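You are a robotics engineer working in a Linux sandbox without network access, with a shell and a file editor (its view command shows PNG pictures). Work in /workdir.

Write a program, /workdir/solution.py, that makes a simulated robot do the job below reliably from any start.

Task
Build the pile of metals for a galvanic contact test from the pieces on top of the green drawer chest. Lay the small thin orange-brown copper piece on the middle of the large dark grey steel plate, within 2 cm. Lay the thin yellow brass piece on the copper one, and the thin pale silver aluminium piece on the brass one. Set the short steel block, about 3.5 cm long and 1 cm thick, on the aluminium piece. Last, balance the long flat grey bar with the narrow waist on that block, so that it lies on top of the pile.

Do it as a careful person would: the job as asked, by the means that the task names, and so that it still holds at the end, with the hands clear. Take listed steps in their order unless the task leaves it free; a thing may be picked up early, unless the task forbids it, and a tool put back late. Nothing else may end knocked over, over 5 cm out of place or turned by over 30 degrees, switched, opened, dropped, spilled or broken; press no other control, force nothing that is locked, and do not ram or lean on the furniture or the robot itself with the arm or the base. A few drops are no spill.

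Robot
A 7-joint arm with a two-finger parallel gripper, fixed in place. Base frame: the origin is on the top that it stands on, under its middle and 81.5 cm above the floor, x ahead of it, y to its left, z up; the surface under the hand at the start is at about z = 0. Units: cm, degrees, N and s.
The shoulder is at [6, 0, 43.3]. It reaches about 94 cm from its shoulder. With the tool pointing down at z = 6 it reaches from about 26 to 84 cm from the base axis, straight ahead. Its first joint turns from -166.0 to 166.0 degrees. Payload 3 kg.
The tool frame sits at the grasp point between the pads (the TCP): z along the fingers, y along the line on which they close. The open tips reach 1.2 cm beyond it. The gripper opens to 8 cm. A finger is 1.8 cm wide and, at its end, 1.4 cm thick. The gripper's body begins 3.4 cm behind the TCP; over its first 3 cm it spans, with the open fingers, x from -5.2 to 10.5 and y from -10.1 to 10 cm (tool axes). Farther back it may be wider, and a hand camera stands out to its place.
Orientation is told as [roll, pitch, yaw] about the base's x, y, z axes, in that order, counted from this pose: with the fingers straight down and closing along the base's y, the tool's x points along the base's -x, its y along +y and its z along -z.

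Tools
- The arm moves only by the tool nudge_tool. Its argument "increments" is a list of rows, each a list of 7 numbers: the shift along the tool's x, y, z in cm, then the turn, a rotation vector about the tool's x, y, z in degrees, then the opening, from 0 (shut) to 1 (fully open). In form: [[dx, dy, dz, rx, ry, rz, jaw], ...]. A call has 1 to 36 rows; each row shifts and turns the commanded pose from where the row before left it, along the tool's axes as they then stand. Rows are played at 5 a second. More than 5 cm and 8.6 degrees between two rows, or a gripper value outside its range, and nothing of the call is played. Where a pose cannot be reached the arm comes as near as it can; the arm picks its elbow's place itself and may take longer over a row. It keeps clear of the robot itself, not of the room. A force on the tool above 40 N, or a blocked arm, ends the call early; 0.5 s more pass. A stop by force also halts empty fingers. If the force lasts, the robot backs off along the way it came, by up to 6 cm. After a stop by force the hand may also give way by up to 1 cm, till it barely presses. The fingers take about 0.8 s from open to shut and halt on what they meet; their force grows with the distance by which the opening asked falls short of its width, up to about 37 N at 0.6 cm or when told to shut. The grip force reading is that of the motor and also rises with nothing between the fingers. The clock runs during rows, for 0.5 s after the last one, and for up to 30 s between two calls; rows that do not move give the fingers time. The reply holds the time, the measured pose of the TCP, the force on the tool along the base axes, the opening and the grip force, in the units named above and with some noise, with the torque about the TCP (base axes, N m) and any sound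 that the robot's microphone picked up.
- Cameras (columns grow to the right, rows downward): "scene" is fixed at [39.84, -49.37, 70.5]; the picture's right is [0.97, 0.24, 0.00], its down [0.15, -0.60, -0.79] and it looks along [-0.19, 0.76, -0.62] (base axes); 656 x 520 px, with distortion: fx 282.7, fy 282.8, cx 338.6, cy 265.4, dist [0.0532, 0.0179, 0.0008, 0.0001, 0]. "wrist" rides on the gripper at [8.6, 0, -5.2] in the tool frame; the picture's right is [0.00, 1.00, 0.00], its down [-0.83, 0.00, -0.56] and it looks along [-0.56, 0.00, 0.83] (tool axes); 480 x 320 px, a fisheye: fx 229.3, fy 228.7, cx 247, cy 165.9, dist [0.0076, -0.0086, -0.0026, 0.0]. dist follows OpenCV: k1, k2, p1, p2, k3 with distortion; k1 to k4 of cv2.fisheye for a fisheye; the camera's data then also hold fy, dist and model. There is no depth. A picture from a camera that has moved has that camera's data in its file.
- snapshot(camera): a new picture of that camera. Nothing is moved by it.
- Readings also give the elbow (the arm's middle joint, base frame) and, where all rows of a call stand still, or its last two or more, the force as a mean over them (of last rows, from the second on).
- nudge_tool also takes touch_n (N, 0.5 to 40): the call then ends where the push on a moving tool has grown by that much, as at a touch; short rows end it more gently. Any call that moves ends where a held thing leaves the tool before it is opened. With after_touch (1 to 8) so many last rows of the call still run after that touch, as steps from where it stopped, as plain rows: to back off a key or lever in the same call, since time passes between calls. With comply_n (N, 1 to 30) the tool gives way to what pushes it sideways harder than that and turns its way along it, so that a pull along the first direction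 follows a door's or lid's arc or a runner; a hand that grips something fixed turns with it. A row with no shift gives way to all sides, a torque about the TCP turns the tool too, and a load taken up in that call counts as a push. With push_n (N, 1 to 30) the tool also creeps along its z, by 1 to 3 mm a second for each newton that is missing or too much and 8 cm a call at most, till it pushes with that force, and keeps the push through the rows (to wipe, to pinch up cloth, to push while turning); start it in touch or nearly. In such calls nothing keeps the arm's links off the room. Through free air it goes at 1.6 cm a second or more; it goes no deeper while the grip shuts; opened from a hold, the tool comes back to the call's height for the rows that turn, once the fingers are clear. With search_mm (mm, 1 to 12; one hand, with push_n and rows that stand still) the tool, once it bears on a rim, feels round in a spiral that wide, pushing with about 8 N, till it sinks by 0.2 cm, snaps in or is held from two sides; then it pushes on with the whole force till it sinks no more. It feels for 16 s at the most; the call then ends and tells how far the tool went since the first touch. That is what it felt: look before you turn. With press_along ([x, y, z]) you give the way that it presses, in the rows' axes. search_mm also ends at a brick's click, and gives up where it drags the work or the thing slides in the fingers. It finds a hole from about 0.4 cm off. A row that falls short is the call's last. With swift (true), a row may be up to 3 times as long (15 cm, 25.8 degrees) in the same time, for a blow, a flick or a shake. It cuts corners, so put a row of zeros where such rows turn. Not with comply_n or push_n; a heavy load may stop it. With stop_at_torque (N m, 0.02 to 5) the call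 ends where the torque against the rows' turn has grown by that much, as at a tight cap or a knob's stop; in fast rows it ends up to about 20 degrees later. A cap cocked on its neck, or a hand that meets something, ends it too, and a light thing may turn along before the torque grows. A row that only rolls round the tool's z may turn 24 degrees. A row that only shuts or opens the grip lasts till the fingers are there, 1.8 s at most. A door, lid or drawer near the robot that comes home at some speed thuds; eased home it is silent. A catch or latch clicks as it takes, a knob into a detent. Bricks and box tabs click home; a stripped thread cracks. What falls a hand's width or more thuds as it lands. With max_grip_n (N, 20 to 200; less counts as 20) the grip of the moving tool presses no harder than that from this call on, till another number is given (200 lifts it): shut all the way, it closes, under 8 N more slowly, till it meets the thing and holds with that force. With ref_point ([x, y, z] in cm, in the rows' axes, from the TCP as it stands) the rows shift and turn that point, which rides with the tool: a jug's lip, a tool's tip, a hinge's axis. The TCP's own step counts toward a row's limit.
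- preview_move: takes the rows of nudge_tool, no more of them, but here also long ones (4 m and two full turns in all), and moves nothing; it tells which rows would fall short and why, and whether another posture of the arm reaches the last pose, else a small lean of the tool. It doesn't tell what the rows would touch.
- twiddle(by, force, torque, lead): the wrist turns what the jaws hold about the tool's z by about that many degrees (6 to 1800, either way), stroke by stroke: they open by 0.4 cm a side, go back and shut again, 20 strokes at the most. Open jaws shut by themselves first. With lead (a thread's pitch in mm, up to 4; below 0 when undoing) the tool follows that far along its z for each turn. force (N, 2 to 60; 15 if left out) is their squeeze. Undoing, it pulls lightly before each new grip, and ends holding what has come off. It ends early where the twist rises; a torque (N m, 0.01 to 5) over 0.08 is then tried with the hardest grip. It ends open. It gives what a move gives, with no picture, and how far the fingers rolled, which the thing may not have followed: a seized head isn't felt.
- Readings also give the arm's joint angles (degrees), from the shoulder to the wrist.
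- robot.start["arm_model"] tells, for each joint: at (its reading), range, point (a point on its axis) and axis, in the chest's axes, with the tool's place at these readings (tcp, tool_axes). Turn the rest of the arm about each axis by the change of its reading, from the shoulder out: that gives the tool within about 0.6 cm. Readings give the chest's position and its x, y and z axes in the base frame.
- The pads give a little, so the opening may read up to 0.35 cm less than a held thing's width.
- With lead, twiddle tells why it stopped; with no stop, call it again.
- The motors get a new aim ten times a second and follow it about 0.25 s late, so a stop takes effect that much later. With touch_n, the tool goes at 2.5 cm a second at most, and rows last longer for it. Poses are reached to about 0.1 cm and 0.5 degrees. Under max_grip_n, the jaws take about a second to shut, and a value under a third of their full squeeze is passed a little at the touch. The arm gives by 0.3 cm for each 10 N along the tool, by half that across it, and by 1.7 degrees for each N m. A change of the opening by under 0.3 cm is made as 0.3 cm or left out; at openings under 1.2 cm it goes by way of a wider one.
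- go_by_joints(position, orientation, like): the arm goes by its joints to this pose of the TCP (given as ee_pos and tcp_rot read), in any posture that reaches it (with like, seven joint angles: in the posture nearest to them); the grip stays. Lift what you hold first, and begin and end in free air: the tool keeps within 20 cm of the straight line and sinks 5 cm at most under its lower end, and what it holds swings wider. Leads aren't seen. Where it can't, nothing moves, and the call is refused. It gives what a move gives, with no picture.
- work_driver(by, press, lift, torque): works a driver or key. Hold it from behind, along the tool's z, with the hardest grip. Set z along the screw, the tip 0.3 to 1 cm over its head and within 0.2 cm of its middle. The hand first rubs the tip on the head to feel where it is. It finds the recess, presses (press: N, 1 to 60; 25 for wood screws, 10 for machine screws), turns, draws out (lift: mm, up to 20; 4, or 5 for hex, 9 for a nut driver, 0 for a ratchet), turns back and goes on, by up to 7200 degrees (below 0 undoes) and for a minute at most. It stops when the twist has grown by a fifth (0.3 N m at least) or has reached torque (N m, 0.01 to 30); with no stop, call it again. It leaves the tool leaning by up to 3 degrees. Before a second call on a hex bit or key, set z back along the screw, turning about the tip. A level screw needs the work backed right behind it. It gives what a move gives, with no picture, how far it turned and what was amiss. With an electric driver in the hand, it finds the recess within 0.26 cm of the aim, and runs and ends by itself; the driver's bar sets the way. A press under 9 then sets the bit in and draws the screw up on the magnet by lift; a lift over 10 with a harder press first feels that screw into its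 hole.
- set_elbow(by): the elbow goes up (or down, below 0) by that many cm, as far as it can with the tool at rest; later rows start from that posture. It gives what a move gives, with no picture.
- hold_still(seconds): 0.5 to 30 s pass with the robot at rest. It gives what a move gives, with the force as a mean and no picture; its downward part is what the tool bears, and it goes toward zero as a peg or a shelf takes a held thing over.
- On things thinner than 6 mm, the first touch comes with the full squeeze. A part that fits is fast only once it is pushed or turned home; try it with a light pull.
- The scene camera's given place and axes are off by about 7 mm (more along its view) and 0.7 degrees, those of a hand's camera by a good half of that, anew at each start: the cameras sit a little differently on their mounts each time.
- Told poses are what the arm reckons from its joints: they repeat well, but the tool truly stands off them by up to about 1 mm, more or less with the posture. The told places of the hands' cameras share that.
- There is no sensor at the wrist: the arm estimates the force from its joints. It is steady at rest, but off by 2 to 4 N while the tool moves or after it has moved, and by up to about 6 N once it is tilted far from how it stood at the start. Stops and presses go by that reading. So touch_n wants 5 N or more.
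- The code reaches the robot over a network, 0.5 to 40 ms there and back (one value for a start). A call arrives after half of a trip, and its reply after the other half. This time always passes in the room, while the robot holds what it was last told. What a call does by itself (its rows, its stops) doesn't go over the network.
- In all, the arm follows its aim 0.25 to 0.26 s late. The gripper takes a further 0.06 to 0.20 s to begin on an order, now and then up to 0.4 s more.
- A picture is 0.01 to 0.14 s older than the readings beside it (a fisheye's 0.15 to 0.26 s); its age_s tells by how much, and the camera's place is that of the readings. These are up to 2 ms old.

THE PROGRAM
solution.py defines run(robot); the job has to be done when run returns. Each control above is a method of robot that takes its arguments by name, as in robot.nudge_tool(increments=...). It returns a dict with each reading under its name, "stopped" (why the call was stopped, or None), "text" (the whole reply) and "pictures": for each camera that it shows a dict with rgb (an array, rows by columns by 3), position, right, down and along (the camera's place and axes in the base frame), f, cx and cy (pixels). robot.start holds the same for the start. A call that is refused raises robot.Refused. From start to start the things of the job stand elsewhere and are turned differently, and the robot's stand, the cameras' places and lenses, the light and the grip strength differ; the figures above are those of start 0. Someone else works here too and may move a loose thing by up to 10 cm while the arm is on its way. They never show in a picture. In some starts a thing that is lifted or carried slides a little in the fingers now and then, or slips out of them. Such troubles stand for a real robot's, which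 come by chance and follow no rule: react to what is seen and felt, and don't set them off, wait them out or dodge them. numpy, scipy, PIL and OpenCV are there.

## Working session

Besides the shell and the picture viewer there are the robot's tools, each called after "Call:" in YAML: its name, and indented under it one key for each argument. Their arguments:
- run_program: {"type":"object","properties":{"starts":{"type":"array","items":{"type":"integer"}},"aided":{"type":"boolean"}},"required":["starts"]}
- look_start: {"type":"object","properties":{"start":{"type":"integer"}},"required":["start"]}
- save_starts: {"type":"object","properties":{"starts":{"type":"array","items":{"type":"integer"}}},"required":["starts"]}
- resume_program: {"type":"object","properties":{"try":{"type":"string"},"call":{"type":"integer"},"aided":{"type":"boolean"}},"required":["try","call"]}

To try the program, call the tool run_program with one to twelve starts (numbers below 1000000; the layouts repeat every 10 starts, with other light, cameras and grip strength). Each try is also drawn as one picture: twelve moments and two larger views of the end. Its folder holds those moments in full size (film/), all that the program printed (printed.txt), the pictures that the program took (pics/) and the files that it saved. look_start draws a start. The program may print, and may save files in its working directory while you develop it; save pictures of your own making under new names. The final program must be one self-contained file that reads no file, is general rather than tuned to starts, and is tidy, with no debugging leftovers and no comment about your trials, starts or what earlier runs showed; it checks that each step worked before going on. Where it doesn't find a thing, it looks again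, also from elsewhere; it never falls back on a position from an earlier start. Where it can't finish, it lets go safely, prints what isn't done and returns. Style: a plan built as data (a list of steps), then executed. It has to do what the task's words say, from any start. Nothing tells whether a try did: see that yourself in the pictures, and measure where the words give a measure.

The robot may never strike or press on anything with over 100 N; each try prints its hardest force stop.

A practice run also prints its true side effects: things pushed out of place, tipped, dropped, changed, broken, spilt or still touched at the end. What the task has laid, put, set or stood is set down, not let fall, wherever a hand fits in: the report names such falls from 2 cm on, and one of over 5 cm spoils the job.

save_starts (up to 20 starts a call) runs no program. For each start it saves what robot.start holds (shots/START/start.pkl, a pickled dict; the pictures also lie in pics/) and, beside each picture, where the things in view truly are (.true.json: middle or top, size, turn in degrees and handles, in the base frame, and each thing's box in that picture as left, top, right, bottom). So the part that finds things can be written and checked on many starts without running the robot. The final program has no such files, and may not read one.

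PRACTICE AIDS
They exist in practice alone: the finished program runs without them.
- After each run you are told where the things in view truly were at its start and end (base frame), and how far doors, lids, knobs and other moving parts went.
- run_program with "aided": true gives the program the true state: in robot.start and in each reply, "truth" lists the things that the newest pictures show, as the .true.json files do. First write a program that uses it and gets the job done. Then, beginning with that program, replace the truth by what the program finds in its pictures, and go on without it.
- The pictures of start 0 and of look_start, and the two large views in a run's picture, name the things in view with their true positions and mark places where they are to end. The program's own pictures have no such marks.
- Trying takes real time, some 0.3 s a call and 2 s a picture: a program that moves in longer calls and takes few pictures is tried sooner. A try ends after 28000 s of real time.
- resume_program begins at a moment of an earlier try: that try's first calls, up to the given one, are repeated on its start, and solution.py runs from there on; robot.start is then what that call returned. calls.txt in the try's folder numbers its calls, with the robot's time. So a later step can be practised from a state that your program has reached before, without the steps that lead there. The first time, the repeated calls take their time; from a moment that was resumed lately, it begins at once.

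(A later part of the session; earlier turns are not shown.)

```bash
cd /workdir/dev; cat p4_job.py
```

```text
# ---------------------------------------------------------------- the job

CARRY_HEIGHT = 3.6      # of a carried piece's underside: just over the pile
TRAVEL_HEIGHT = 13.0    # of the empty hand
ROUNDS = 60             # how often the job may be taken up anew
SURVEY = [(0.0, 6, -90), (1.0, 6, -90), (0.9, 0, 0), (0.0, 0, 0),      # (share of the way out,
          (0.0, -8, 90), (1.0, -6, 90), (0.7, 0, 180), (-0.1, 0, 180)]  # place across, yaw)


class Job:
    """Knows where the things lie and what the hand holds, and carries out steps."""

    def __init__(self, robot):
        self.arm = Arm(robot)
        self.mount = None
        self.things = {}
        self.held, self.hold = None, None
        self.failures = Counter()
        self.surveys = 0
        pictures, elbow = robot.start["pictures"], np.array(robot.start["elbow"])
        joints = [SHOULDER * (1, 1, 0.4), SHOULDER, elbow, self.arm.pose[:3] + (0, 0, WRIST_BACK)]
        links = np.array([(*point, 8.0) for start, end in zip(joints, joints[1:])
                          for point in np.linspace(start, end, 6)])
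        self.top = find_top([self.view(pictures["wrist"]), self.view(pictures["scene"], links)],
                            bearing(complex(*self.arm.pose[:2])))

    # ---- getting about

    def room(self, opening, load=NO_LOAD, above=-1.0, without=None):
        """The obstacles that reach above a height."""
        return Room(self.top, [thing for kind, thing in self.things.items()
                               if thing.top > above + 0.1 and kind != without], opening, load)

    def slipped(self):
        return self.held and self.arm.width < 0.55 * self.held.width

    def check_grip(self):
        if self.slipped():
            raise Setback(f"the {self.held.name} slipped out of the fingers")

    def move(self, goal, pace):
        self.arm.move(goal, pace)
        self.check_grip()

    def travel(self, goal):
        """Bring the empty hand to a goal, high above the things."""
        room, start = self.room(self.arm.width), self.arm.pose
        stops = []
        if distance(at_height(start, goal[2]), goal) > 6:
            stops = [at_height(pose, TRAVEL_HEIGHT) for pose in (start, goal)
                     if pose[2] < TRAVEL_HEIGHT - 1
                     and room.gap(pose, at_height(pose, TRAVEL_HEIGHT)) > min(room.gap(pose), 0) - 0.1]
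        for stop in stops + [goal]:
            for pose in room.route(self.arm.pose, stop, headroom=8):
                self.glide(room, pose, 2.0 if pose[2] < TRAVEL_HEIGHT - 1 else 4.0)

    def carry(self, target):
        """Bring the held piece over a target: low, and round the other pieces where it can be."""
        start, goal = self.arm.pose, self.hold.pose(replace(target, z=CARRY_HEIGHT))
        load = self.hold.load(self.held)
        room = self.room(self.arm.width, load)
        loose = [replace(thing, z=CARRY_HEIGHT) for thing in room.things
                 if thing.z == 0 and thing.kind not in (PLATE, TAPE)]
        try:
            route = Room(self.top, room.things + loose, self.arm.width, load).route(start, goal, 0)
        except Setback:
            route = room.route(start, goal, headroom=0)
        for pose in route:
            self.glide(room, pose, 2.0)

    def glide(self, room, goal, pace):
        """Move straight to a goal; near the wall in stages, keeping the forearm off it."""
        stages = np.linspace(self.arm.pose, goal, int(distance(self.arm.pose, goal) / 6) + 2)[1:]
        roomy = room.forearm_gaps(stages, self.arm.swivel + np.array([-20, 20])).min(1) > 0
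        for stage in stages[max(np.logical_and.accumulate(roomy).sum() - 1, 0):]:
            self.swing_clear(room, stage)
            self.move(stage, pace)

    def swing_clear(self, room, pose):
        """Swing the forearm till it will be clear of the wall at a pose nearby."""
        changes = np.array([0, 10, -10, 20, -20, 30, -30, 45, -45, 60, -60])
        for _ in range(6):
            here, there = room.forearm_gaps(np.array([self.arm.pose, pose]), self.arm.swivel + changes)
            change = changes[np.minimum(there, -0.2).argmax()]
            if change == 0:
                break
            self.arm.swing(18 * np.sign(change))
        if there[0] < min(here[0], -1.0) - 0.1:
            raise Setback("the forearm does not get clear of the wall")

    def over_top(self, share, across, z, yaw):
        """A pose over the top's middle line, a share of the way out to its far end."""
        along = 45 + share * np.clip(self.top.far - 62, 5, 25)
        place = (along + 1j * ((self.top.left + self.top.right) / 2 + across)) * turn(self.top.yaw)
        return hand_pose(place, z, bearing(place) + np.clip(yaw - bearing(place), -100, 188))

    def go_home(self, yaw):
        """Bring the empty hand high over the middle of the top, and straighten the arm there."""
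        self.travel(self.over_top(0.5, 0, 24, self.arm.pose[3]))
        if self.arm.opening < FULL_OPENING:
            self.arm.set_opening(FULL_OPENING)
        self.arm.straighten(self.over_top(0.5, 0, 24, yaw))

    # ---- looking

    def view(self, camera, others=NO_LOAD):
        """A picture just taken, with what the hand, the base and other balls hide left out."""
        balls = np.vstack([finger_balls(self.arm.width), HAND])
        hand = np.c_[placed(balls, self.arm.pose)[0], balls[:, 3]]
        return View(camera, np.vstack([hand, BASE_BALLS, others]), self.mount)

    def survey(self):
        """Look over the whole top, from other places each time, and note where the things lie."""
        z, change = ((24, 0), (21, 15), (26, -15))[self.surveys % 3]
        self.surveys += 1
        poses = [self.over_top(share, across, z, self.top.yaw + yaw + change)
                 for share, across, yaw in SURVEY]
        self.go_home(poses[0][3])
        views = []
        for pose in poses:
            self.travel(pose)
            views.append(self.view(self.arm.picture()))
        if self.mount is None:
            self.calibrate(views)
        self.take_stock(views)

    def calibrate(self, views):
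        mount = find_mount(views, self.top)
        if mount is None:
            raise Setback("the small pieces are not to be seen")
        for view in views:
            view.remount(mount)
        top = find_wall(views, find_top(views, self.top.yaw))
        if top is None:
            raise Setback("the wall behind the chest is not to be seen")
        self.mount, self.top = mount, top

    def take_stock(self, views):
        """Find all things anew, from the top of the pile down; what is covered is still there."""
        tape = find_tape(views, self.top)
        if tape:
            self.things[TAPE] = tape
        before = self.things.get(PLATE)
        self.find(PLATE, views, supports=[])
        plate = self.known(PLATE)
        if before and abs(plate.place - before.place) > 0.5:
            self.things.update({kind: carried_along(thing, before, plate)
                                for kind, thing in self.things.items() if thing.z > 0})
        found = []
        for kind in (step.piece for step in reversed(PLAN)):
            old = self.things.get(kind)
            if not (old and any(thing.z > old.z + 0.1 and thing.beside(old.place) < 0.3
                                for thing in found)):
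                self.find(kind, views, [thing for thing in self.things.values()
                                        if thing.kind not in (kind, TAPE) and not thing.slope])
            found += [self.things[kind]] if kind in self.things else []

    def find(self, kind, views, supports):
        """Bring a thing's place up to date from a survey.  Faint matches get a closer look."""
        old = self.things.get(kind)
        for thing, score in search(kind, views, self.top, supports, [old] if old else [])[:4]:
            if score < CERTAIN and not (old and abs(thing.place - old.place) < 0.5):
                if old and score < LIKELY:
                    return
                near = hand_pose(thing.place, thing.z, bearing(thing.place) + 180)
                thing = self.inspect(thing, near)
            if thing:
                self.things[kind] = thing
                return

    def inspect(self, thing, near):
        """Look closely at a thing, from near a pose and then from elsewhere; None if it is gone."""
        lookouts = self.room(self.arm.width).lookouts(thing, near)
        for _ in range(2):
            if len(lookouts) == 0:
                break
            self.travel(lookouts[0])
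            views = [self.view(self.arm.picture())]
            found, score = fit(thing, views, reach=(1.5, 1.5), twist=8)
            if score > LIKELY and colour_of(found, views) == thing.kind.colour:
                if thing.z > 0:
                    self.check_plate(views)
                return found
            lookouts = lookouts[abs(lookouts[:, 3] - lookouts[0, 3]) > 40]
        return None

    def confirm(self, kind, near):
        """Bring the place of a thing up to date by a close look."""
        thing = self.inspect(self.known(kind), near)
        if thing is None:
            del self.things[kind]
            raise Setback(f"the {kind.name} is no longer where it was")
        self.things[kind] = thing
        return thing

    def check_plate(self, views):
        for plate, score in search(PLATE, views, self.top, [], [self.known(PLATE)])[:1]:
            if score > CERTAIN and abs(plate.place - self.things[PLATE].place) > 0.7:
                raise Setback(f"the {PLATE.name} has been moved")

    def check_load(self):
        """See whether the held piece has slid in the fingers, and the plate is where it was."""
        camera, pose = self.arm.picture(), self.arm.pose
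        self.check_grip()
        expected = self.hold.piece(self.held, pose)
        along_pads = (0.15, 1.2) if self.hold.angle % 180 else (2.0, 0.15)
        piece, score = fit(expected, [View(camera, BASE_BALLS, self.mount)], along_pads, twist=2)
        if score > CERTAIN and abs(piece.place - expected.place) > 0.35:
            offset = (piece.place - complex(*pose[:2])) * turn(-pose[3])
            self.hold = replace(self.hold, offset=offset)
        self.check_plate([self.view(camera, thing_balls(piece.box(), 0.3, inflate=True))])

    def known(self, kind):
        if kind not in self.things:
            raise Setback(f"the {kind.name} is not to be seen")
        return self.things[kind]

    def holds_good(self, step):
        """Whether a step's piece lies flat on the middle of its support."""
        piece, support = self.things.get(step.piece), self.things.get(step.onto)
        return bool(piece and support and not piece.slope and abs(piece.z - support.top) < 0.1
                    and abs(piece.place - support.place) < step.within)

    def steps_left(self):
        return list(itertools.dropwhile(self.holds_good, PLAN))

    # ---- choosing

    def choose_hold(self, piece, support):
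        """The best way to take a piece that is to go on a support: (hold, way in)."""
        best_cost, best = np.inf, None
        for cost, hold in holds_for(piece.kind):
            if cost >= best_cost:
                break
            hold, pose = replace(hold, awkward=hold.awkward or bool(piece.slope)), hold.pose(piece)
            floor = pose[2] - hold.height
            room = self.room(hold.opening, above=floor)
            shut = self.room(hold.span, above=floor, without=piece.kind)
            if room.gap(pose) < 0 or shut.gap(pose) < 0:
                continue
            gap, way = room.way_in(pose)
            if gap < 0:
                continue
            cost += 8 * max(0.6 - gap, 0) + 0.005 * abs(pose[3] - bearing(piece.place) - 45)
            cost += 6 * max(self.failures[piece.kind, hold.angle % 180, hold.tilt] - 1, 0)
            if support and not hold.awkward:
                cost += self.choose_target(piece.kind, hold, support, least_gap=0.1)[0]
            if cost < best_cost:
                best_cost, best = cost, (hold, way)
        if best is None:
            raise Setback(f"the hand does not fit at the {piece.kind.name}")
        return best

    def clearance(self, target, hold):
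        """The room to spare when a held piece is brought down to a target and let go."""
        room = self.room(hold.opening, hold.load(target.kind), above=target.z, without=target.kind)
        return room.gap(hold.pose(replace(target, z=CARRY_HEIGHT)), hold.pose(target))

    def choose_target(self, kind, hold, support, least_gap):
        """Where a held piece is to lie on its support, best along it: (cost, target or None)."""
        along = self.pile_yaw(support) if support.kind == PLATE else support.yaw
        best = 30.0, None
        for (cost, change), flip in itertools.product(
                ((0, 0), (6, 15), (6, -15), (8, 90), (12, 45), (12, -45)), (0, 180)):
            if cost < best[0]:
                target = Thing(kind, support.place, wrap(along + change + flip), support.top)
                gap, yaw = self.clearance(target, hold), hold.pose(target)[3]
                cost += 4 * max(1 - gap, 0) + 0.005 * abs(yaw - bearing(target.place) - 45)
                if gap > least_gap and cost < best[0]:
                    best = cost, target
        return best

    def target_on(self, support):
        target = self.choose_target(self.held, self.hold, support, least_gap=-0.1)[1]
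        if self.hold.awkward or target is None:
            raise Setback(f"the {self.held.name} needs a better grip")
        return target

    def pile_yaw(self, plate):
        """The direction for the pile that leaves the hand and the bar most room."""
        hold = holds_for(BAR)[0][1]
        return max((plate.yaw + change for change in (0, 90, 20, -20, 70, -70, 45, -45)),
                   key=lambda yaw: min(2.0, max(
                       self.clearance(Thing(BAR, plate.place, yaw + flip, plate.top + 1.5), hold)
                       for flip in (0, 180))))

    def free_spot(self):
        """The nearest place on the top where the held piece lies in the open."""
        pose, places = self.arm.pose, top_grid(self.top, 2.0).ravel()
        spare = np.min([self.top.inside(spots(places, 0.0)) - 4]
                       + [thing.beside(places) - 2.5 for thing in self.things.values()], axis=0)
        places = places[spare > self.held.length / 2]
        room = self.room(FULL_OPENING)
        for place in places[np.argsort(abs(places - complex(*pose[:2])))]:
            around = [hand_pose(place, TIP_AHEAD, bearing(place) + yaw) for yaw in range(-45, 136, 45)]
            if room.gaps(around).min() > 0.5:
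                for change in (0, 30, -30, 60, -60, 90, -90):
                    target = Thing(self.held, place, pose[3] + change - self.hold.angle)
                    if self.clearance(target, self.hold) > 0:
                        return target
        raise Setback(f"there is no free spot for the {self.held.name}")

    # ---- handling

    def pick_up(self, kind, support=None):
        pose = self.choose_hold(self.known(kind), support)[1][-1]
        self.go_home(pose[3])
        piece = self.confirm(kind, near=pose)
        hold, (entry, above, pose) = self.choose_hold(piece, support)
        self.failures[kind, hold.angle % 180, hold.tilt] += 1
        self.arm.set_opening(hold.opening)
        self.travel(entry)
        self.move(above, 0.8)
        deeper = 0.15 if piece.slope else 0.5 if piece.z in (0.0, PLATE.thick) else -0.05
        if self.arm.touch_down(pose[2], pose[2] - deeper):
            self.move(self.arm.pose + 0.08 * UP, 0.1)
        self.arm.set_opening(0.0)
        del self.things[kind]
        narrowest = kind.width if hold.awkward else hold.span
        if not 0.6 * narrowest < self.arm.width < hold.span + 0.35:
            self.arm.set_opening(hold.opening)
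            self.move(entry, 0.8)
            raise Setback(f"the fingers did not close on the {kind.name}")
        self.failures[kind, hold.angle % 180, hold.tilt] -= 1
        self.held, self.hold = kind, replace(hold, height=self.arm.pose[2] - piece.z + piece.sag)
        self.move(above, 0.3)
        self.move(entry, 0.8)

    def set_down(self, target):
        """Lower the held piece by touch on to its target, and let go."""
        pose = self.hold.pose(target)
        self.move(pose + 0.6 * UP, 0.6)
        touched = self.arm.touch_down(pose[2], pose[2] - 0.6 if target.z else tip_drop(pose[4]) - 0.5)
        self.check_grip()
        if target.z and not (touched and -0.25 < self.arm.pose[2] - pose[2] < 0.7):
            self.move(pose + 2 * UP, 0.6)
            raise Setback(f"the {self.held.name} did not come to rest at the right height")
        self.move(self.arm.pose + 0.08 * UP, 0.1)
        self.arm.set_opening(self.hold.opening)
        self.things[self.held], self.held = target, None
        self.move(self.arm.pose + 3 * UP, 0.6)

    def put_aside(self):
        """Free the hand: what it still holds is set down in the open."""
        if self.slipped():
            self.held = None
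        if self.held:
            spot = self.free_spot()
            self.carry(spot)
            self.set_down(spot)

    def carry_out(self, step):
        """Lay a step's piece in its place, and check that it lies there."""
        strays = [self.things[later.piece] for later in PLAN[PLAN.index(step) + 1:]
                  if later.piece in self.things and self.things[later.piece].z > 0]
        if strays:
            self.pick_up(max(strays, key=lambda thing: thing.top).kind)
            raise Setback(f"the {self.held.name} lay in the way")
        support = self.known(step.onto)
        self.pick_up(step.piece, support)
        self.carry(self.target_on(support))
        self.check_load()
        target = self.target_on(support)
        if distance(self.arm.pose, self.hold.pose(replace(target, z=CARRY_HEIGHT))) > 0.3:
            self.carry(target)
        self.set_down(target)
        self.check(step)

    def check(self, step):
        self.confirm(step.piece, near=self.arm.pose)
        if not self.holds_good(step):
            raise Setback(f"the {step.piece.name} lies off the middle of the {step.onto.name}")

    def let_go(self):
        """Leave the hand empty and clear, as far as that can be done."""
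        with suppress(Setback, self.arm.robot.Refused):
            self.put_aside()
        with suppress(Setback, self.arm.robot.Refused):
            if self.held:
                self.arm.touch_down(self.hold.height, self.hold.height - 0.5)
                self.arm.set_opening(self.hold.opening)
                self.held = None
            self.go_home(self.arm.pose[3])


def run(robot):
    job = Job(robot)
    for _ in range(ROUNDS):
        try:
            job.put_aside()
            job.survey()
            steps = job.steps_left()
            if not steps:
                break
            if steps != PLAN:
                job.check(PLAN[-len(steps) - 1])
            for step in steps:
                job.carry_out(step)
                print(f"The {step.piece.name} lies on the {step.onto.name}.")
        except (Setback, robot.Refused) as setback:
            print(f"Looking again: {setback}.")
    job.let_go()
    for step in job.steps_left():
        print(f"Not done: the {step.piece.name} is not on the {step.onto.name}.")
```

```bash
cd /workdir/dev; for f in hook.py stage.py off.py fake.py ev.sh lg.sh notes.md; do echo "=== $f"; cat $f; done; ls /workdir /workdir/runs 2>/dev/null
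```

```text
=== hook.py


# ======== dev hook (not part of the final program)
import pickle as _pk, time as _tm
_log = open('log.txt', 'w', buffering=1)
def _say(*a): _log.write(' '.join(str(x) for x in a) + '\n')
_N = {'copper coupon': COPPER, 'brass coupon': BRASS, 'aluminium coupon': ALUMINIUM, 'mould base plate': PLATE, 'gauge block': BLOCK, 'tensile bar': BAR, 'tape measure': TAPE}
_truth = {}
_state = {'job': None, 'n': 0, 'last': None}
def _fmt(t): return '%s(%.2f %.2f y%.1f z%.2f%s)' % (t.kind.name[:7], t.place.real, t.place.imag, t.yaw, t.z, ' sag%.2f' % t.sag if t.slope else '') if t else 'None'
def _err(t):
    r = _truth.get(t.kind) if t else None
    if not r: return ''
    d = t.place - r.place
    return 'err(%.2f %.2f y%.1f z%.2f)' % (d.real, d.imag, wrap(t.yaw - r.yaw, 180), t.z - r.z)
def _arm_gap(j, r):
    m = j.arm.robot.start['arm_model']; pts = np.array(m['point']); ax = np.array(m['axis']); ax = ax / np.linalg.norm(ax, axis=1)[:, None]
    R = np.eye(3); t = np.zeros(3); P = []; A = []
    for i in range(7):
        P.append(R @ pts[i] + t + SHOULDER * (0, 0, 1)); A.append(R @ ax[i])
        Ri = Rotation.from_rotvec(ax[i] * (r['joint angles'][i] - m['at'][i]), degrees=True).as_matrix(); t = t + R @ (pts[i] - Ri @ pts[i]); R = R @ Ri
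    return (j.top.before_wall(np.array([P[5] - b * A[4] + a * A[5] for b, a in ARM_BALLS])) - ARM_RADII).min()
class _Proxy:
    def __init__(s, r): s._r = r; s.start = r.start; s.Refused = r.Refused; s._see(r.start)
    def _see(s, r):
        for t in r.get('truth') or []:
            if t['name'] in _N:
                k = _N[t['name']]; new = Thing(k, complex(*t['centre'][:2]), t['yaw'], round(t['centre'][2] - k.thick / 2, 2) if t['foot_top_z'][1] - t['foot_top_z'][0] > k.thick + .05 else t['foot_top_z'][0]); old = _truth.get(k)
                if old and (abs(old.place - new.place) > .05 or abs(wrap(old.yaw - new.yaw, 180)) > 1 or abs(old.z - new.z) > .05) and not (_state['job'] and _state['job'].held == k):
                    _say('   TRUTH moved', _fmt(old), '->', _fmt(new), t['foot_top_z'])
                _truth[k] = new
    def __getattr__(s, name):
        def call(**k):
            r = getattr(s._r, name)(**k); s._see(r); _state['n'] += 1
            if name == 'snapshot':
                j = _state['job']
                _pk.dump(dict(cam=r['pictures'][k['camera']], truth=r.get('truth'), last=_state['last'], mount=j.mount, top=vars(j.top), held=j.held and j.held.name,
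                              hold=j.hold and vars(j.hold), things={k.name: (t.place, t.yaw, t.z, t.slope) for k, t in j.things.items()}), open('snap%03d.pkl' % _state['n'], 'wb'))
                _say(_state['n'], 'snapshot')
            elif 'ee_pos' in r:
                _state['last'] = {a: b for a, b in r.items() if a not in ('pictures', 'truth')}
                if name != 'hold_still':
                    j = _state['job']
                    _say(_state['n'], name[:5], len(k.get('increments', [])), 'touch' * ('touch_n' in k), r['ee_pos'], r['tcp_rot'], 'F', r['contact_force'], 'w', r['width'], r['grip_force'],
                         [round(x) for x in r['joint angles']], 'wall %.1f' % _arm_gap(j, r), [l for l in r['text'].split('\n') if 'leant' in l or 'touch' in l] or '', 't', r['clock'], (r['stopped'] or '')[:75], r.get('sound') or '')
            return r
        return call
def _wrap(cls, name, before=None, after=None):
    f = getattr(cls, name)
    def g(self, *a, **k):
        if before: before(self, *a, **k)
        r = f(self, *a, **k)
        if after: after(self, r, *a, **k)
        return r
    setattr(cls, name, g)
_wrap(Job, '__init__', before=lambda j, r: _state.update(job=None), after=lambda j, r, *a: (_state.update(job=j), _say('TOP', j.top)))
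_wrap(Job, 'calibrate', after=lambda j, r, *a: _say('CALIB', j.mount.round(2), j.top))
_wrap(Job, 'take_stock', after=lambda j, r, *a: [_say('STOCK', _fmt(t), _err(t)) for t in j.things.values()])
_wrap(Job, 'choose_hold', after=lambda j, r, p, s: _say('HOLD', p.kind.name, r[0], np.round(r[1][0] - r[1][2], 1)))
_wrap(Job, 'set_down', before=lambda j, t: _say('SET', _fmt(t), j.hold, j.hold.pose(t).round(2)))
_wrap(Arm, 'move', after=lambda a, r, goal, pace: distance(a.pose, goal) > .15 and _say('   miss', (a.pose - goal).round(2)))
_fit, _search = fit, search
def fit(guess, views, reach=(0.6, 0.6), twist=6.0):
    t, s = _fit(guess, views, reach, twist)
    if max(reach) > 1: _say('   FIT', _fmt(t), 'score %.2f' % s, colour_of(t, views), 'moved %.2f' % abs(t.place - guess.place), _err(t))
    return t, s
def search(kind, views, top, supports, hints=()):
    t0 = _tm.process_time(); m = _search(kind, views, top, supports, hints)
    _say('   SEARCH', ' | '.join('%s %.2f' % (_fmt(t), s) for t, s in m[:3]), "%.1fs" % (_tm.process_time() - t0))
    return m
_print = print
def print(*a): _say('PRINT', *a); _print(*a)
_run = run
def run(robot):
    t = _tm.process_time(); _run(_Proxy(robot)); _say('cpu', _tm.process_time() - t)
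=== stage.py

# ======== staging (practice only): drop pieces in awkward places, then survey
_SC = {(41, -21): (1, [(BRASS, 2.9, .3, 5), (ALUMINIUM, -3, 5.6, 80), (BLOCK, 7.15, 1, 90), (BAR, 2, -7, 70)]),
       (30, 10): (4, [(BAR, 2, 1.2, 20)]),
       (51, -11): (0, [(COPPER, 0, 5.5, 5), (BRASS, -7.8, 2, 45), (BLOCK, 7.6, -1, 10), (ALUMINIUM, None, 1.5, 70)]),
       (24, 39): (3, [(BLOCK, .5, 1.35, 10), (BAR, 1, -6.0, 5)]),
       (52, 17): (4, [(BAR, 3, 0.1, 3)])}
def run(robot):
    robot = _Proxy(robot); job = Job(robot); job.survey(); P = job.things[PLATE]
    n, drops = _SC[min(_SC, key=lambda p: abs(complex(*p) - P.place))]; drops = list(drops)
    for _ in range(12):
        try:
            for step in job.steps_left():
                if PLAN.index(step) < n: job.carry_out(step)
            while drops:
                kind, u, v, yaw = drops[0]
                ref = job.things[BAR] if u is None else job.things[COPPER] if n and abs(u + 1j * v) < 4 else P
                job.pick_up(kind)
                t = max((Thing(kind, ref.place + complex(u or 0, v) * turn(ref.yaw), ref.yaw + yaw + f, 2.0) for f in (0, 180)), key=lambda t: min(job.clearance(t, job.hold), 1) - .001 * abs(job.hold.pose(t)[3] - job.arm.pose[3]))
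                job.carry(t); job.arm.set_opening(job.hold.opening + 1); job.held = None; drops.pop(0)
                job.move(job.arm.pose + 3 * UP, 1)
            break
        except Setback as e:
            print(e); job.put_aside(); job.survey()
    _say('STAGED')
    job.take_stock = lambda v: None
    job.survey(); job.go_home(job.arm.pose[3]); job.arm.move(job.arm.pose + UP, 1)
=== off.py
import pickle,glob,time,sys,os
exec(open('/workdir/dev/p1_model.py').read()+open('/workdir/dev/p2_vision.py').read()+open('/workdir/dev/p3_motion.py').read()+open('/workdir/dev/p4_job.py').read())
import geo
def pose_of(r):
    R=Rotation.from_euler('xyz',r['tcp_rot'],degrees=True); yaw,tilt,_=R.as_euler('ZYX',degrees=True); return np.array([*r['ee_pos'],yaw,tilt])
def blocked(r):
    b=np.vstack([finger_balls(r['width']),HAND]); p=pose_of(r)
    return np.vstack([np.c_[placed(b,p)[0],b[:,3]],thing_balls(STAND,1.7),thing_balls(ROBOT_FOOT,4)])
def start_views(d):
    p=pose_of(d); m,_=arm_shape(p[None],0); e=np.array(d['elbow'])
    arm=np.vstack([np.c_[np.linspace(m[0,0],e,6),np.full(6,8)],np.c_[np.linspace(e,SHOULDER,5),np.full(5,8)],np.c_[np.linspace(SHOULDER,SHOULDER-(0,0,24),5),np.full(5,8)]])
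    return [View(d['pictures']['scene'],np.vstack([blocked(d),arm])),View(d['pictures']['wrist'],blocked(d))],np.degrees(np.arctan2(p[1],p[0]))
NAMES={'copper coupon':COPPER,'brass coupon':BRASS,'aluminium coupon':ALUMINIUM,'mould base plate':PLATE,'gauge block':BLOCK,'tensile bar':BAR,'tape measure':TAPE}
def true_things(lst): return {NAMES[t['name']]:Thing(NAMES[t['name']],complex(*t['centre'][:2]),t['yaw'],t['foot_top_z'][0]) for t in lst if t['name'] in NAMES}
def err(a,b): return '(%.2f %.2f %.1f)'%((a.place-b.place).real,(a.place-b.place).imag,wrap(a.yaw-b.yaw,180))
def load_snap(path):
    d=pickle.load(open(path,'rb')); d['T']=true_things(d['truth'] or []); d['view']=View(d['cam'],blocked(d['last']),d.get('mount')); return d
def draw(view,things,scale=2,mask=True):
    im=cv2.resize(view.camera['rgb'],None,fx=scale,fy=scale,interpolation=cv2.INTER_CUBIC).copy()
    if mask:
        cs,_=cv2.findContours(cv2.resize(view.free,None,fx=scale,fy=scale,interpolation=0),cv2.RETR_LIST,cv2.CHAIN_APPROX_SIMPLE); cv2.drawContours(im,cs,-1,(255,0,255),1)
    for t,c in things:
        for p in view.project(spots(t.place+outline(t.kind,.3)[0]*turn(t.yaw),t.top)): cv2.circle(im,tuple(((p+.5)*scale-.5).round().astype(int).tolist()),1,c,-1)
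    return im
def montage(ims,cols,path='/workdir/view/a.png'):
    ims=list(ims); ims+=[ims[0]*0]*(-len(ims)%cols)
    cv2.imwrite(path,np.vstack([np.hstack(ims[i:i+cols]) for i in range(0,len(ims),cols)])[...,::-1])
=== fake.py
"""kinematic dry run of the planner with true places"""
from off import *
class Ref(Exception): pass
class FakeRobot:
    Refused=Ref
    def __init__(s,d): s.start=d
def dry(d,T,top,verbose=True):
    world=dict(T); log=[]
    def setpose(arm,p):
        arm.reading=dict(arm.reading,ee_pos=list(p[:3]),tcp_rot=list(Rotation.from_euler('ZY',p[3:],degrees=True).as_euler('xyz',degrees=True)),stopped=None)
    J={}
    def move(arm,goal,pace):
        rows=np.array(arm.rows(goal,pace)); assert np.linalg.norm(rows[:,:3],axis=1).max()<=5 and np.linalg.norm(rows[:,3:6],axis=1).max()<=8.6
        log.append(goal); setpose(arm,goal)
        if verbose>1: print('      move',goal.round(1))
    def touch(arm,e,l): p=arm.pose; p[2]=e; setpose(arm,p); return True
    def opening(arm,o):
        arm.opening=o; job=J['j']; w=o
        if o==0:
            k=min(world,key=lambda k:abs(world[k].place-complex(*arm.pose[:2]))-world[k].z+9*(k==PLATE)); t=world.pop(k); J['k']=k
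            a=wrap(arm.pose[3]-t.yaw,180); w=k.length if abs(abs(a)-90)<5 else k.width
            if verbose: print('   grip',k.name,arm.pose.round(1),'angle %.0f'%a)
        elif job.held:
            t=job.hold.piece(job.held,arm.pose); world[job.held]=replace(t,z=max([0]+[q.top for q in world.values() if abs(q.place-t.place)<1]))
            if verbose: print('   release',arm.pose.round(1),'yaw %.0f'%t.yaw)
        arm.reading=dict(arm.reading,width=w)
    Arm.move=move; Arm.touch_down=touch; Arm.set_opening=opening; Arm.straighten=lambda a,p:setpose(a,p); Arm.picture=lambda a:None; Job.glide=lambda j,r,g,p:j.move(g,p)
    def view(job,c,o=None): J['j']=job; return None
    Job.view=view; Job.check_load=lambda j:None; Job.check_plate=lambda j,v:None
    import off; off.View=lambda *a:None
    off.find_top=lambda v,t:top; off.find_mount=lambda v,t:0
    Job.calibrate=lambda j,v:None
    def stock(j,v): j.things=dict(world)
    Job.take_stock=stock
    off.fit=lambda t,v,reach=0,twist=0:(world[t.kind],1.); off.colour_of=lambda t,v:t.kind.colour
    out=[]
    off.print=lambda *a:(out.append(a[0]),verbose and print(*a))
    t=time.time(); off.run(FakeRobot(d)); 
    return out,len(log),time.time()-t
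if __name__=='__main__':
    for s in map(int,sys.argv[2:]):
        th=geo.truth(s); th.update(geo.truth(s+10))
        for f in glob.glob(f'/workdir/runs/004_start{s}/snap*.pkl'): th.update({t['name']:t for t in pickle.load(open(f,'rb'))['truth']})
        T=true_things(th.values()); sh=5*(s==3)
        print('== start',s); print(dry(geo.start(s),T,Top(geo.ROT[s],85,-18.3+sh,26+sh,30.2+sh),int(sys.argv[1]))[1:])
=== ev.sh
#!/bin/bash
# compact events of a run
grep -E "PRINT|TRUTH|SET|HOLD|left the tool|leant|cpu|blocked|w (2\.[0-9]+|1\.[0-9]+) 3.*XX" /workdir/runs/$1/log.txt | sed -E 's/np\.(float64|complex128)//g; s/([0-9]\.[0-9]{2})[0-9]+/\1/g; s/\[-?[0-9]+, -?[0-9]+, -?[0-9]+, [0-9]+, -?[0-9]+, -?[0-9]+, -?[0-9]+\]//; s/; the commanded.*//; s/Hold\(//; s/height=[^,]*, //' | uniq | cut -c1-${2:-170}
=== lg.sh
#!/bin/bash
# lg.sh RUN FROMCALL TOCALL : raw log lines
sed -E 's/np\.(float64|complex128)//g; s/([0-9]\.[0-9]{2})[0-9]+/\1/g; s/; the commanded.*//' /workdir/runs/$1/log.txt | awk -v a=$2 -v b=$3 '{ if ($1 ~ /^[0-9]+$/) n=$1 } n>=a && n<=b' | grep -v -E "snapshot|miss" | cut -c1-${4:-140}
=== notes.md
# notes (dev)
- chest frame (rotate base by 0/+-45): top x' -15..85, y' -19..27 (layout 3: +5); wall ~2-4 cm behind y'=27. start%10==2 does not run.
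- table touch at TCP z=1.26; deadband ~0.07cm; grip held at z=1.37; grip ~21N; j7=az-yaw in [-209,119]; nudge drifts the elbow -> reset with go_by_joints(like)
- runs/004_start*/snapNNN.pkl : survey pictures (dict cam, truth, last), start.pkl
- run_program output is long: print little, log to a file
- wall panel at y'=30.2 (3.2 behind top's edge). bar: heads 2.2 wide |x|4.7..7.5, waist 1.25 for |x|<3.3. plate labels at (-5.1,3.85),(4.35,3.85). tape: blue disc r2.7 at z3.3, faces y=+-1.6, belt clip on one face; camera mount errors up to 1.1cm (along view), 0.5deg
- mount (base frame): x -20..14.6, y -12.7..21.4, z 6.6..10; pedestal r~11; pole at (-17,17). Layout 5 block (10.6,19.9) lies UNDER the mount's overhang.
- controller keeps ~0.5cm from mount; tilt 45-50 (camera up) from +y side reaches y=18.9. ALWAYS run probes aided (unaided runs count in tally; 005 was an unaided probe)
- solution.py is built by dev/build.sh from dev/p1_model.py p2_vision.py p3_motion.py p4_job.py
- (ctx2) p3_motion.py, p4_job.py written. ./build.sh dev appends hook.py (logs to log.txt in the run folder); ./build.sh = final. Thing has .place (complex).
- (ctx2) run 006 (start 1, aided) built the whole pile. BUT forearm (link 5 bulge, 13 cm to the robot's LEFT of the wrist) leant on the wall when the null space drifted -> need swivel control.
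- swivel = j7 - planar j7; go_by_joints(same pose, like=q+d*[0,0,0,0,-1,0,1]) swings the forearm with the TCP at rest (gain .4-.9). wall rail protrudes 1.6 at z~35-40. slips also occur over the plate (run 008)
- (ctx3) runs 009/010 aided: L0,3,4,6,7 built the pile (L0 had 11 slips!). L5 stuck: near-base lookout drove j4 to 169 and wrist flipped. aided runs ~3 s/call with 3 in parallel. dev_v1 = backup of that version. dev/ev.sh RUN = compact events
/workdir:
__pycache__
dev
dev_v1
pics
runs
shots
solution.py
start0
view

/workdir/runs:
002_start1
003_start1
004_start0
004_start1
004_start3
004_start4
004_start5
004_start6
004_start7
004_start8
004_start9
005_start1
006_start1
007_start1
008_start1
009_start0
009_start3
009_start4
010_start5
010_start6
010_start7
011_start1
011_start3
011_start6
011_start7
011_start8
```

```bash
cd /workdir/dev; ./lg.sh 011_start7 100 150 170
```

```text
100 nudge 4  [5.14, -21.82, 1.83] [0.2, 15.9, -55.1] F [2.7, 0.6, 1.3] w 6.97 0.1 [-73, 41, -7, 165, 9, -10, -32] wall 26.3  t 121.7  
101 nudge 9 touch [5.14, -21.88, 1.44] [-0.1, 15.8, -55.1] F [1.2, 0.8, 0.5] w 6.97 0.1 [-73, 42, -7, 164, 9, -11, -32] wall 26.3  t 123.8 stopped in row 8: the force on 
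102 nudge 1  [5.14, -21.88, 1.53] [0.0, 15.8, -55.1] F [2.5, 0.3, 0.2] w 6.97 0.1 [-73, 41, -7, 164, 9, -11, -32] wall 26.3  t 124.6  
   TRUTH moved brass p(5.20 -21.80 y-145.0 z0.00) -> brass p(5.10 -21.90 y-145.0 z0.00) [0.0, 0.3]
103 nudge 2  [5.14, -21.88, 1.53] [0.0, 15.8, -55.1] F [2.6, 0.4, 0.1] w 4.86 43.9 [-73, 41, -7, 164, 9, -11, -32] wall 26.3  t 125.9  
104 nudge 2  [5.09, -21.73, 1.87] [0.0, 15.8, -54.6] F [3.2, -1.6, -0.6] w 4.86 43.8 [-73, 41, -7, 165, 9, -11, -32] wall 26.2  t 126.8  
105 nudge 4  [5.11, -21.8, 4.4] [0.2, 16.4, -55.0] F [2.2, 0.5, -0.3] w 4.86 43.8 [-70, 34, -10, 168, 9, -6, -33] wall 26.4  t 128.2  
106 nudge 20  [43.32, -22.11, 5.1] [0.1, 15.8, -122.4] F [0.6, -0.4, 0.2] w 4.86 44.2 [-46, 37, 15, 138, 48, 9, 42] wall 4.8  t 132.8  
107 nudge 2  [43.35, -22.14, 5.13] [0.1, 15.8, -122.4] F [0.5, 0.2, -0.5] w 7.96 0.1 [-46, 37, 15, 138, 48, 9, 42] wall 4.8  t 134.2  
108 nudge 3  [43.27, -22.18, 8.07] [0.2, 15.8, -122.4] F [0.9, -1.6, -0.2] w 7.96 0.0 [-44, 31, 13, 141, 46, 12, 44] wall 5.0  t 135.3  
HOLD aluminium piece Hold(angle=0, tilt=0, offset=(0j), height=(1.25), span=(2.5), opening=(4.5), awkward=False) [0. 0. 3. 0. 0.]
109 go_by 0  [43.25, -22.19, 8.06] [0.2, 15.7, -122.3] F [2.6, -1.0, -0.7] w 7.96 0.0 [-52, 32, 20, 142, 35, 9, 53] wall 5.5  t 136.3  
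110 nudge 2  [43.25, -22.21, 13.01] [0.3, 15.7, -122.3] F [3.6, -1.0, -0.9] w 7.96 0.2 [-51, 22, 18, 146, 34, 16, 56] wall 5.8  t 137.3  
111 nudge 2  [43.17, -25.88, 15.74] [-0.4, 12.0, -122.4] F [0.4, -1.3, -0.8] w 7.96 0.1 [-46, 18, 10, 143, 25, 21, 63] wall 7.7  t 138.2  
112 nudge 2  [42.93, -29.61, 18.49] [-0.1, 7.8, -122.3] F [1.1, 0.8, -0.1] w 7.96 0.0 [-43, 16, 4, 141, 16, 25, 68] wall 9.6  t 139.2  
113 nudge 2  [42.89, -33.22, 21.31] [0.1, 4.1, -122.8] F [1.5, -0.5, -0.8] w 7.96 0.1 [-42, 14, -1, 138, 9, 29, 73] wall 11.4  t 140.1  
114 nudge 2  [42.84, -36.97, 23.99] [-0.1, -0.1, -122.4] F [1.0, -0.3, 0.2] w 7.96 0.2 [-40, 13, -4, 133, 2, 34, 76] wall 13.2  t 141.0  
115 go_by 0  [42.72, -36.95, 23.98] [0.0, -0.1, 40.0] F [1.6, 0.3, 1.2] w 7.96 0.0 [-48, 13, 2, 133, -1, 33, -85] wall 13.5  t 145.5  
116 nudge 2  [38.12, -36.57, 22.22] [-0.1, -0.1, 40.0] F [2.8, 0.4, -0.2] w 7.96 0.0 [-50, 11, 1, 140, 0, 28, -89] wall 15.9  t 146.6  
117 nudge 2  [33.41, -36.16, 20.34] [-0.1, -0.1, 39.9] F [1.6, -0.8, 2.0] w 7.96 0.1 [-52, 10, 0, 146, 0, 23, -93] wall 17.8  t 147.5  
118 nudge 2  [28.73, -35.81, 18.52] [0.2, 0.1, 40.0] F [1.3, -0.2, -0.3] w 7.96 0.0 [-55, 10, -2, 151, 1, 19, -98] wall 19.4  t 148.6  
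119 nudge 2  [24.16, -35.41, 16.57] [-0.2, -0.2, 40.0] F [2.7, 0.5, 2.3] w 7.96 0.1 [-60, 11, -2, 156, 3, 13, -105] wall 21.3  t 149.6  
120 nudge 2  [19.34, -35.19, 14.88] [0.2, 0.1, 40.1] F [2.9, -0.2, 0.6] w 7.96 0.1 [-65, 13, -3, 159, 4, 9, -112] wall 23.8  t 150.5  
121 nudge 2  [14.92, -34.68, 12.98] [0.2, 0.1, 40.0] F [3.2, -0.6, -0.2] w 7.96 0.1 [-73, 16, -2, 161, 4, 4, -119] wall 26.9  t 151.4  
122 nudge 3  [14.86, -34.73, 7.57] [-0.2, -0.1, 40.0] F [1.9, 2.0, 1.6] w 7.96 0.0 [-76, 28, 1, 157, 4, -5, -119] wall 27.9  t 152.6  
   FIT alumini(14.72 -34.66 y40.0 z0.00) score 0.88 grey moved 0.10 err(0.02 -0.06 y0.0 z0.00)
HOLD aluminium piece Hold(angle=0, tilt=0, offset=(0j), height=(1.25), span=(2.5), opening=(4.5), awkward=False) [0. 0. 3. 0. 0.]
125 nudge 2  [14.85, -34.71, 7.6] [-0.2, -0.1, 40.0] F [2.0, 2.0, 1.5] w 4.46 0.2 [-76, 28, 1, 157, 4, -5, -119] wall 27.9  t 155.0  
126 nudge 2  [14.67, -34.6, 4.23] [-0.1, -0.1, 40.0] F [1.3, -0.2, 1.2] w 4.46 0.1 [-77, 36, 1, 154, 4, -10, -119] wall 27.9  t 156.0  
127 nudge 4  [14.7, -34.69, 1.68] [0.3, 0.1, 40.0] F [2.2, 1.6, 1.0] w 4.46 0.1 [-76, 41, 1, 151, 3, -12, -118] wall 28.0  t 157.3  
128 nudge 10 touch [14.73, -34.71, 1.27] [-0.2, -0.1, 40.5] F [0.3, 1.4, 2.5] w 4.46 0.1 [-77, 42, 1, 150, 2, -13, -119] wall 28.0  t 159.5 stopped in row 9: the force on
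129 nudge 1  [14.72, -34.68, 1.36] [-0.2, -0.1, 40.5] F [1.1, 1.2, 1.5] w 4.46 0.1 [-77, 42, 1, 151, 2, -13, -119] wall 28.0  t 160.3  
130 nudge 2  [14.73, -34.66, 1.34] [0.3, 0.1, 40.5] F [1.6, 1.1, 1.2] w 2.38 44.0 [-76, 42, 1, 151, 3, -12, -119] wall 27.9  t 161.6  
131 nudge 2  [14.74, -34.66, 1.7] [-0.2, -0.2, 40.0] F [1.2, 0.1, -0.3] w 2.38 43.9 [-77, 41, 1, 151, 3, -12, -118] wall 28.0  t 162.5  
132 nudge 4  [14.72, -34.68, 4.26] [-0.2, -0.1, 40.0] F [1.0, -1.7, 0.1] w 2.38 44.2 [-76, 36, 1, 154, 2, -10, -118] wall 28.0  t 163.9  
133 nudge 12  [32.77, -21.31, 4.57] [0.2, 0.2, 41.4] F [-0.5, -1.4, -0.4] w 2.38 44.1 [-40, 35, 6, 156, 19, -11, -95] wall 8.0  t 166.8  
134 nudge 3  [37.34, -17.76, 4.83] [-0.2, 0.0, 41.9] F [1.2, 0.3, -0.8] w 2.38 44.1 [-30, 35, 6, 153, 22, -9, -90] wall 3.1  t 167.9  
135 go_by 0  [37.36, -17.77, 4.81] [-0.2, 0.0, 41.9] F [0.6, -0.8, 2.5] w 2.38 44.3 [-30, 35, 6, 153, 22, -9, -90] wall 3.1  t 169.2  
136 go_by 0  [37.37, -17.77, 4.8] [-0.3, 0.0, 41.9] F [1.2, 0.2, -0.2] w 2.38 43.9 [-30, 35, 6, 153, 22, -9, -90] wall 3.1  t 170.4  
137 go_by 0  [37.36, -17.76, 4.78] [-0.3, 0.0, 41.9] F [1.2, -1.8, 0.5] w 2.38 44.1 [-30, 35, 6, 153, 22, -9, -90] wall 3.1  t 171.6  
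138 go_by 0  [37.37, -17.77, 4.74] [-0.3, 0.0, 41.9] F [-0.5, -1.0, 1.0] w 2.38 44.6 [-30, 35, 6, 153, 22, -9, -90] wall 3.1  t 172.7  
139 go_by 0  [37.37, -17.76, 4.73] [-0.3, 0.0, 41.9] F [1.9, -0.4, -0.1] w 2.38 44.2 [-30, 35, 6, 153, 22, -9, -90] wall 3.1  t 173.9  
140 go_by 0  [37.37, -17.75, 4.71] [-0.3, 0.0, 41.9] F [1.0, -1.5, 0.7] w 2.38 44.7 [-30, 35, 6, 153, 22, -9, -90] wall 3.1  t 175.0  
PRINT the forearm does not get clear of the wall
141 nudge 6  [27.41, -16.14, 4.95] [-0.2, -0.1, 41.9] F [1.8, -0.1, -0.9] w 2.38 43.5 [-44, 36, 9, 167, 14, -23, -91] wall 8.8  t 176.8  
SET alumini(27.45 -16.15 y41.9 z0.00) Hold(angle=0, tilt=0, offset=(0j), height=(1.34), span=(2.5), opening=(4.5), awkward=False) [ 27.45 -16.15   1.34  41.9    0.  ]
142 nudge 6  [27.5, -16.2, 1.94] [0.2, 0.2, 41.9] F [0.6, -0.1, 2.1] w 2.38 44.4 [-43, 43, 8, 163, 13, -26, -91] wall 8.7  t 178.5  
143 nudge 12 touch [27.49, -16.21, 1.32] [0.2, 0.2, 41.9] F [2.6, -0.4, 1.1] w 2.38 44.0 [-43, 45, 8, 162, 13, -27, -91] wall 8.7  t 180.9 stopped in row 9: the force on 
144 nudge 1  [27.5, -16.2, 1.42] [-0.2, 0.0, 41.9] F [0.5, -0.8, -1.2] w 2.38 43.7 [-44, 45, 8, 162, 12, -28, -91] wall 8.8  t 181.7  
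145 nudge 2  [27.5, -16.2, 1.41] [-0.2, 0.0, 41.9] F [0.6, -0.8, -1.2] w 4.46 0.1 [-44, 45, 8, 162, 12, -28, -91] wall 8.8  t 182.8  
146 nudge 6  [27.51, -16.21, 4.41] [0.1, 0.2, 41.9] F [0.5, 0.4, -0.9] w 4.46 0.0 [-43, 37, 8, 166, 13, -23, -90] wall 8.8  t 184.5  
147 nudge 3  [32.59, -23.09, 11.02] [0.3, 0.1, 41.9] F [2.5, -0.1, -0.4] w 4.46 0.0 [-37, 20, 0, 160, 13, 0, -93] wall 9.8  t 185.7  
148 nudge 2  [35.11, -26.62, 14.22] [-0.1, -0.1, 41.9] F [0.1, -1.6, -1.8] w 4.46 0.1 [-35, 16, -6, 155, 10, 9, -92] wall 10.7  t 186.6  
149 nudge 2  [37.7, -30.01, 17.49] [-0.3, 0.4, 42.0] F [1.0, 1.7, 0.1] w 4.46 0.0 [-33, 13, -9, 149, 6, 18, -89] wall 11.5  t 187.5  
150 nudge 2  [40.19, -33.42, 20.64] [0.0, -0.1, 42.0] F [0.8, 0.2, 0.5] w 4.46 0.0 [-34, 13, -10, 142, 5, 26, -90] wall 12.3  t 188.4  
```

```bash
cd /workdir/dev; cat lab.py | head -80; grep -n -i "set_elbow" *.py | head; sed -n 130,140p /workdir/runs/011_start7/calls.txt | cut -c1-400
```

```text
"""experiment helpers"""
import numpy as np, time, os, sys, pickle
from scipy.spatial.transform import Rotation as Rot
R0=np.diag([-1.,1,-1])
def rot(rpy): return Rot.from_euler('xyz',rpy,degrees=True).as_matrix()@R0
def rpy(R): return Rot.from_matrix(R@R0).as_euler('xyz',degrees=True)
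def hand(yaw,tilt=0,roll=0): return Rot.from_euler('ZYX',[yaw,tilt,roll],degrees=True).as_matrix()@R0
class Kin:
    def __init__(s,start):
        m=start['arm_model']; C=np.array(start['chest axes']).T; o=np.array(start['chest position'])
        s.q0=np.array(m['at']); s.lim=np.array(m['range']); s.pt=np.array(m['point'])@C.T+o; s.ax=np.array(m['axis'])@C.T
        s.ax/=np.linalg.norm(s.ax,axis=1)[:,None]
        s.p=C@m['tcp']+o; s.R=C@np.array(m['tool_axes']).T
    def fk(s,q):
        R=np.eye(3); t=np.zeros(3); P=[];A=[]
        for i in range(7):
            P.append(R@s.pt[i]+t); A.append(R@s.ax[i])
            Ri=Rot.from_rotvec(s.ax[i]*(q[i]-s.q0[i]),degrees=True).as_matrix()
            t=t+R@(s.pt[i]-Ri@s.pt[i]); R=R@Ri
        return R@s.p+t,R@s.R,np.array(P),np.array(A)
    def ik(s,p,R,yaw):
        az=np.degrees(np.arctan2(p[1],p[0]-6))
        q=np.array([az,20,0,135,0,25,az-yaw],float)
        for it in range(60):
            pp,RR,P,A=s.fk(q); e=np.r_[p-pp,30*Rot.from_matrix(R@RR.T).as_rotvec()]
            J=np.vstack([np.cross(A,pp-P).T,30*A.T]); J=np.vstack([J,[0,0,30,0,0,0,0]]); e=np.r_[e,-30*np.radians(q[2])]
            dq=np.linalg.solve(J.T@J+1*np.eye(7),J.T@e); q+=np.degrees(dq*min(1,.3/np.abs(dq).max()))
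            if np.abs(e).max()<.02: break
        return q
class Arm:
    def __init__(s,robot): s.r=robot; s.last=robot.start; s.jaw=1.; s.kin=Kin(robot.start); s.n=0
    def pose(s): return np.array(s.last['ee_pos']),rot(s.last['tcp_rot'])
    def show(s,tag=''):
        l=s.last; print(tag,'->',l['ee_pos'],l['tcp_rot'],'F',l.get('mean force',l['contact_force']),'w',l['width'],l['grip_force'],[round(x) for x in l['joint angles']],l['stopped'],'t',l['clock'])
    def rows(s,p,R,step=4.,turn=8.,jaw=None):
        p0,Ra=s.pose(); rv=Rot.from_matrix(Ra.T@R).as_rotvec(degrees=True)
        n=int(max(1,np.ceil(np.linalg.norm(p-p0)/step),np.ceil(np.linalg.norm(rv)/turn)))
        out=[]
        if jaw is not None: s.jaw=jaw
        for i in range(n):
            Ri=Ra@Rot.from_rotvec(rv*i/n,degrees=True).as_matrix()
            out.append([*map(float,Ri.T@(p-p0)/n),*map(float,rv/n),s.jaw])
        return out
    def go(s,p,R,step=4.,jaw=None,quiet=False,**k):
        rows=s.rows(np.array(p,float),R,step,jaw=jaw)
        for i in range(0,len(rows),36):
            s.last=s.r.nudge_tool(increments=rows[i:i+36],**k)
            if s.last['stopped']: break
        if not quiet: s.show('go %s'%np.round(p,2))
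        return s.last
    def rel(s,d,n=1,jaw=None,still=0,**k):
        if jaw is not None: s.jaw=jaw
        _,R=s.pose(); d=R.T@np.array(d,float)/n
        s.last=s.r.nudge_tool(increments=[[*map(float,d),0,0,0,s.jaw]]*n+[[0,0,0,0,0,0,s.jaw]]*still,**k); s.show('rel'); return s.last
    def joints(s,p,yaw,tilt=0,roll=0):
        R=hand(yaw,tilt,roll); q=s.kin.ik(np.array(p,float),R,yaw)
        s.last=s.r.go_by_joints(position=[*map(float,p)],orientation=[*map(float,rpy(R))],like=[*map(float,q)]); s.show('joints %s %s'%(p,np.round(q)))
    def snap(s,cam='wrist',tag=None):
        r=s.r.snapshot(camera=cam); s.n+=1
        pickle.dump(dict(cam=r['pictures'][cam],truth=r.get('truth'),last={k:v for k,v in s.last.items() if k not in('pictures','truth')},tag=tag,name=cam),open(f'snap{s.n:03d}.pkl','wb'))
        if r.get('truth'): s.truth={**getattr(s,'truth',{}),**{t['name'].split()[0]:t for t in r['truth']}}
        return r
130 161.6 s nudge_tool
131 162.5 s nudge_tool
132 163.9 s nudge_tool
133 166.8 s nudge_tool
134 167.9 s nudge_tool
135 169.2 s go_by_joints
136 170.4 s go_by_joints
137 171.6 s go_by_joints
138 172.7 s go_by_joints
139 173.9 s go_by_joints
140 175.0 s go_by_joints
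```

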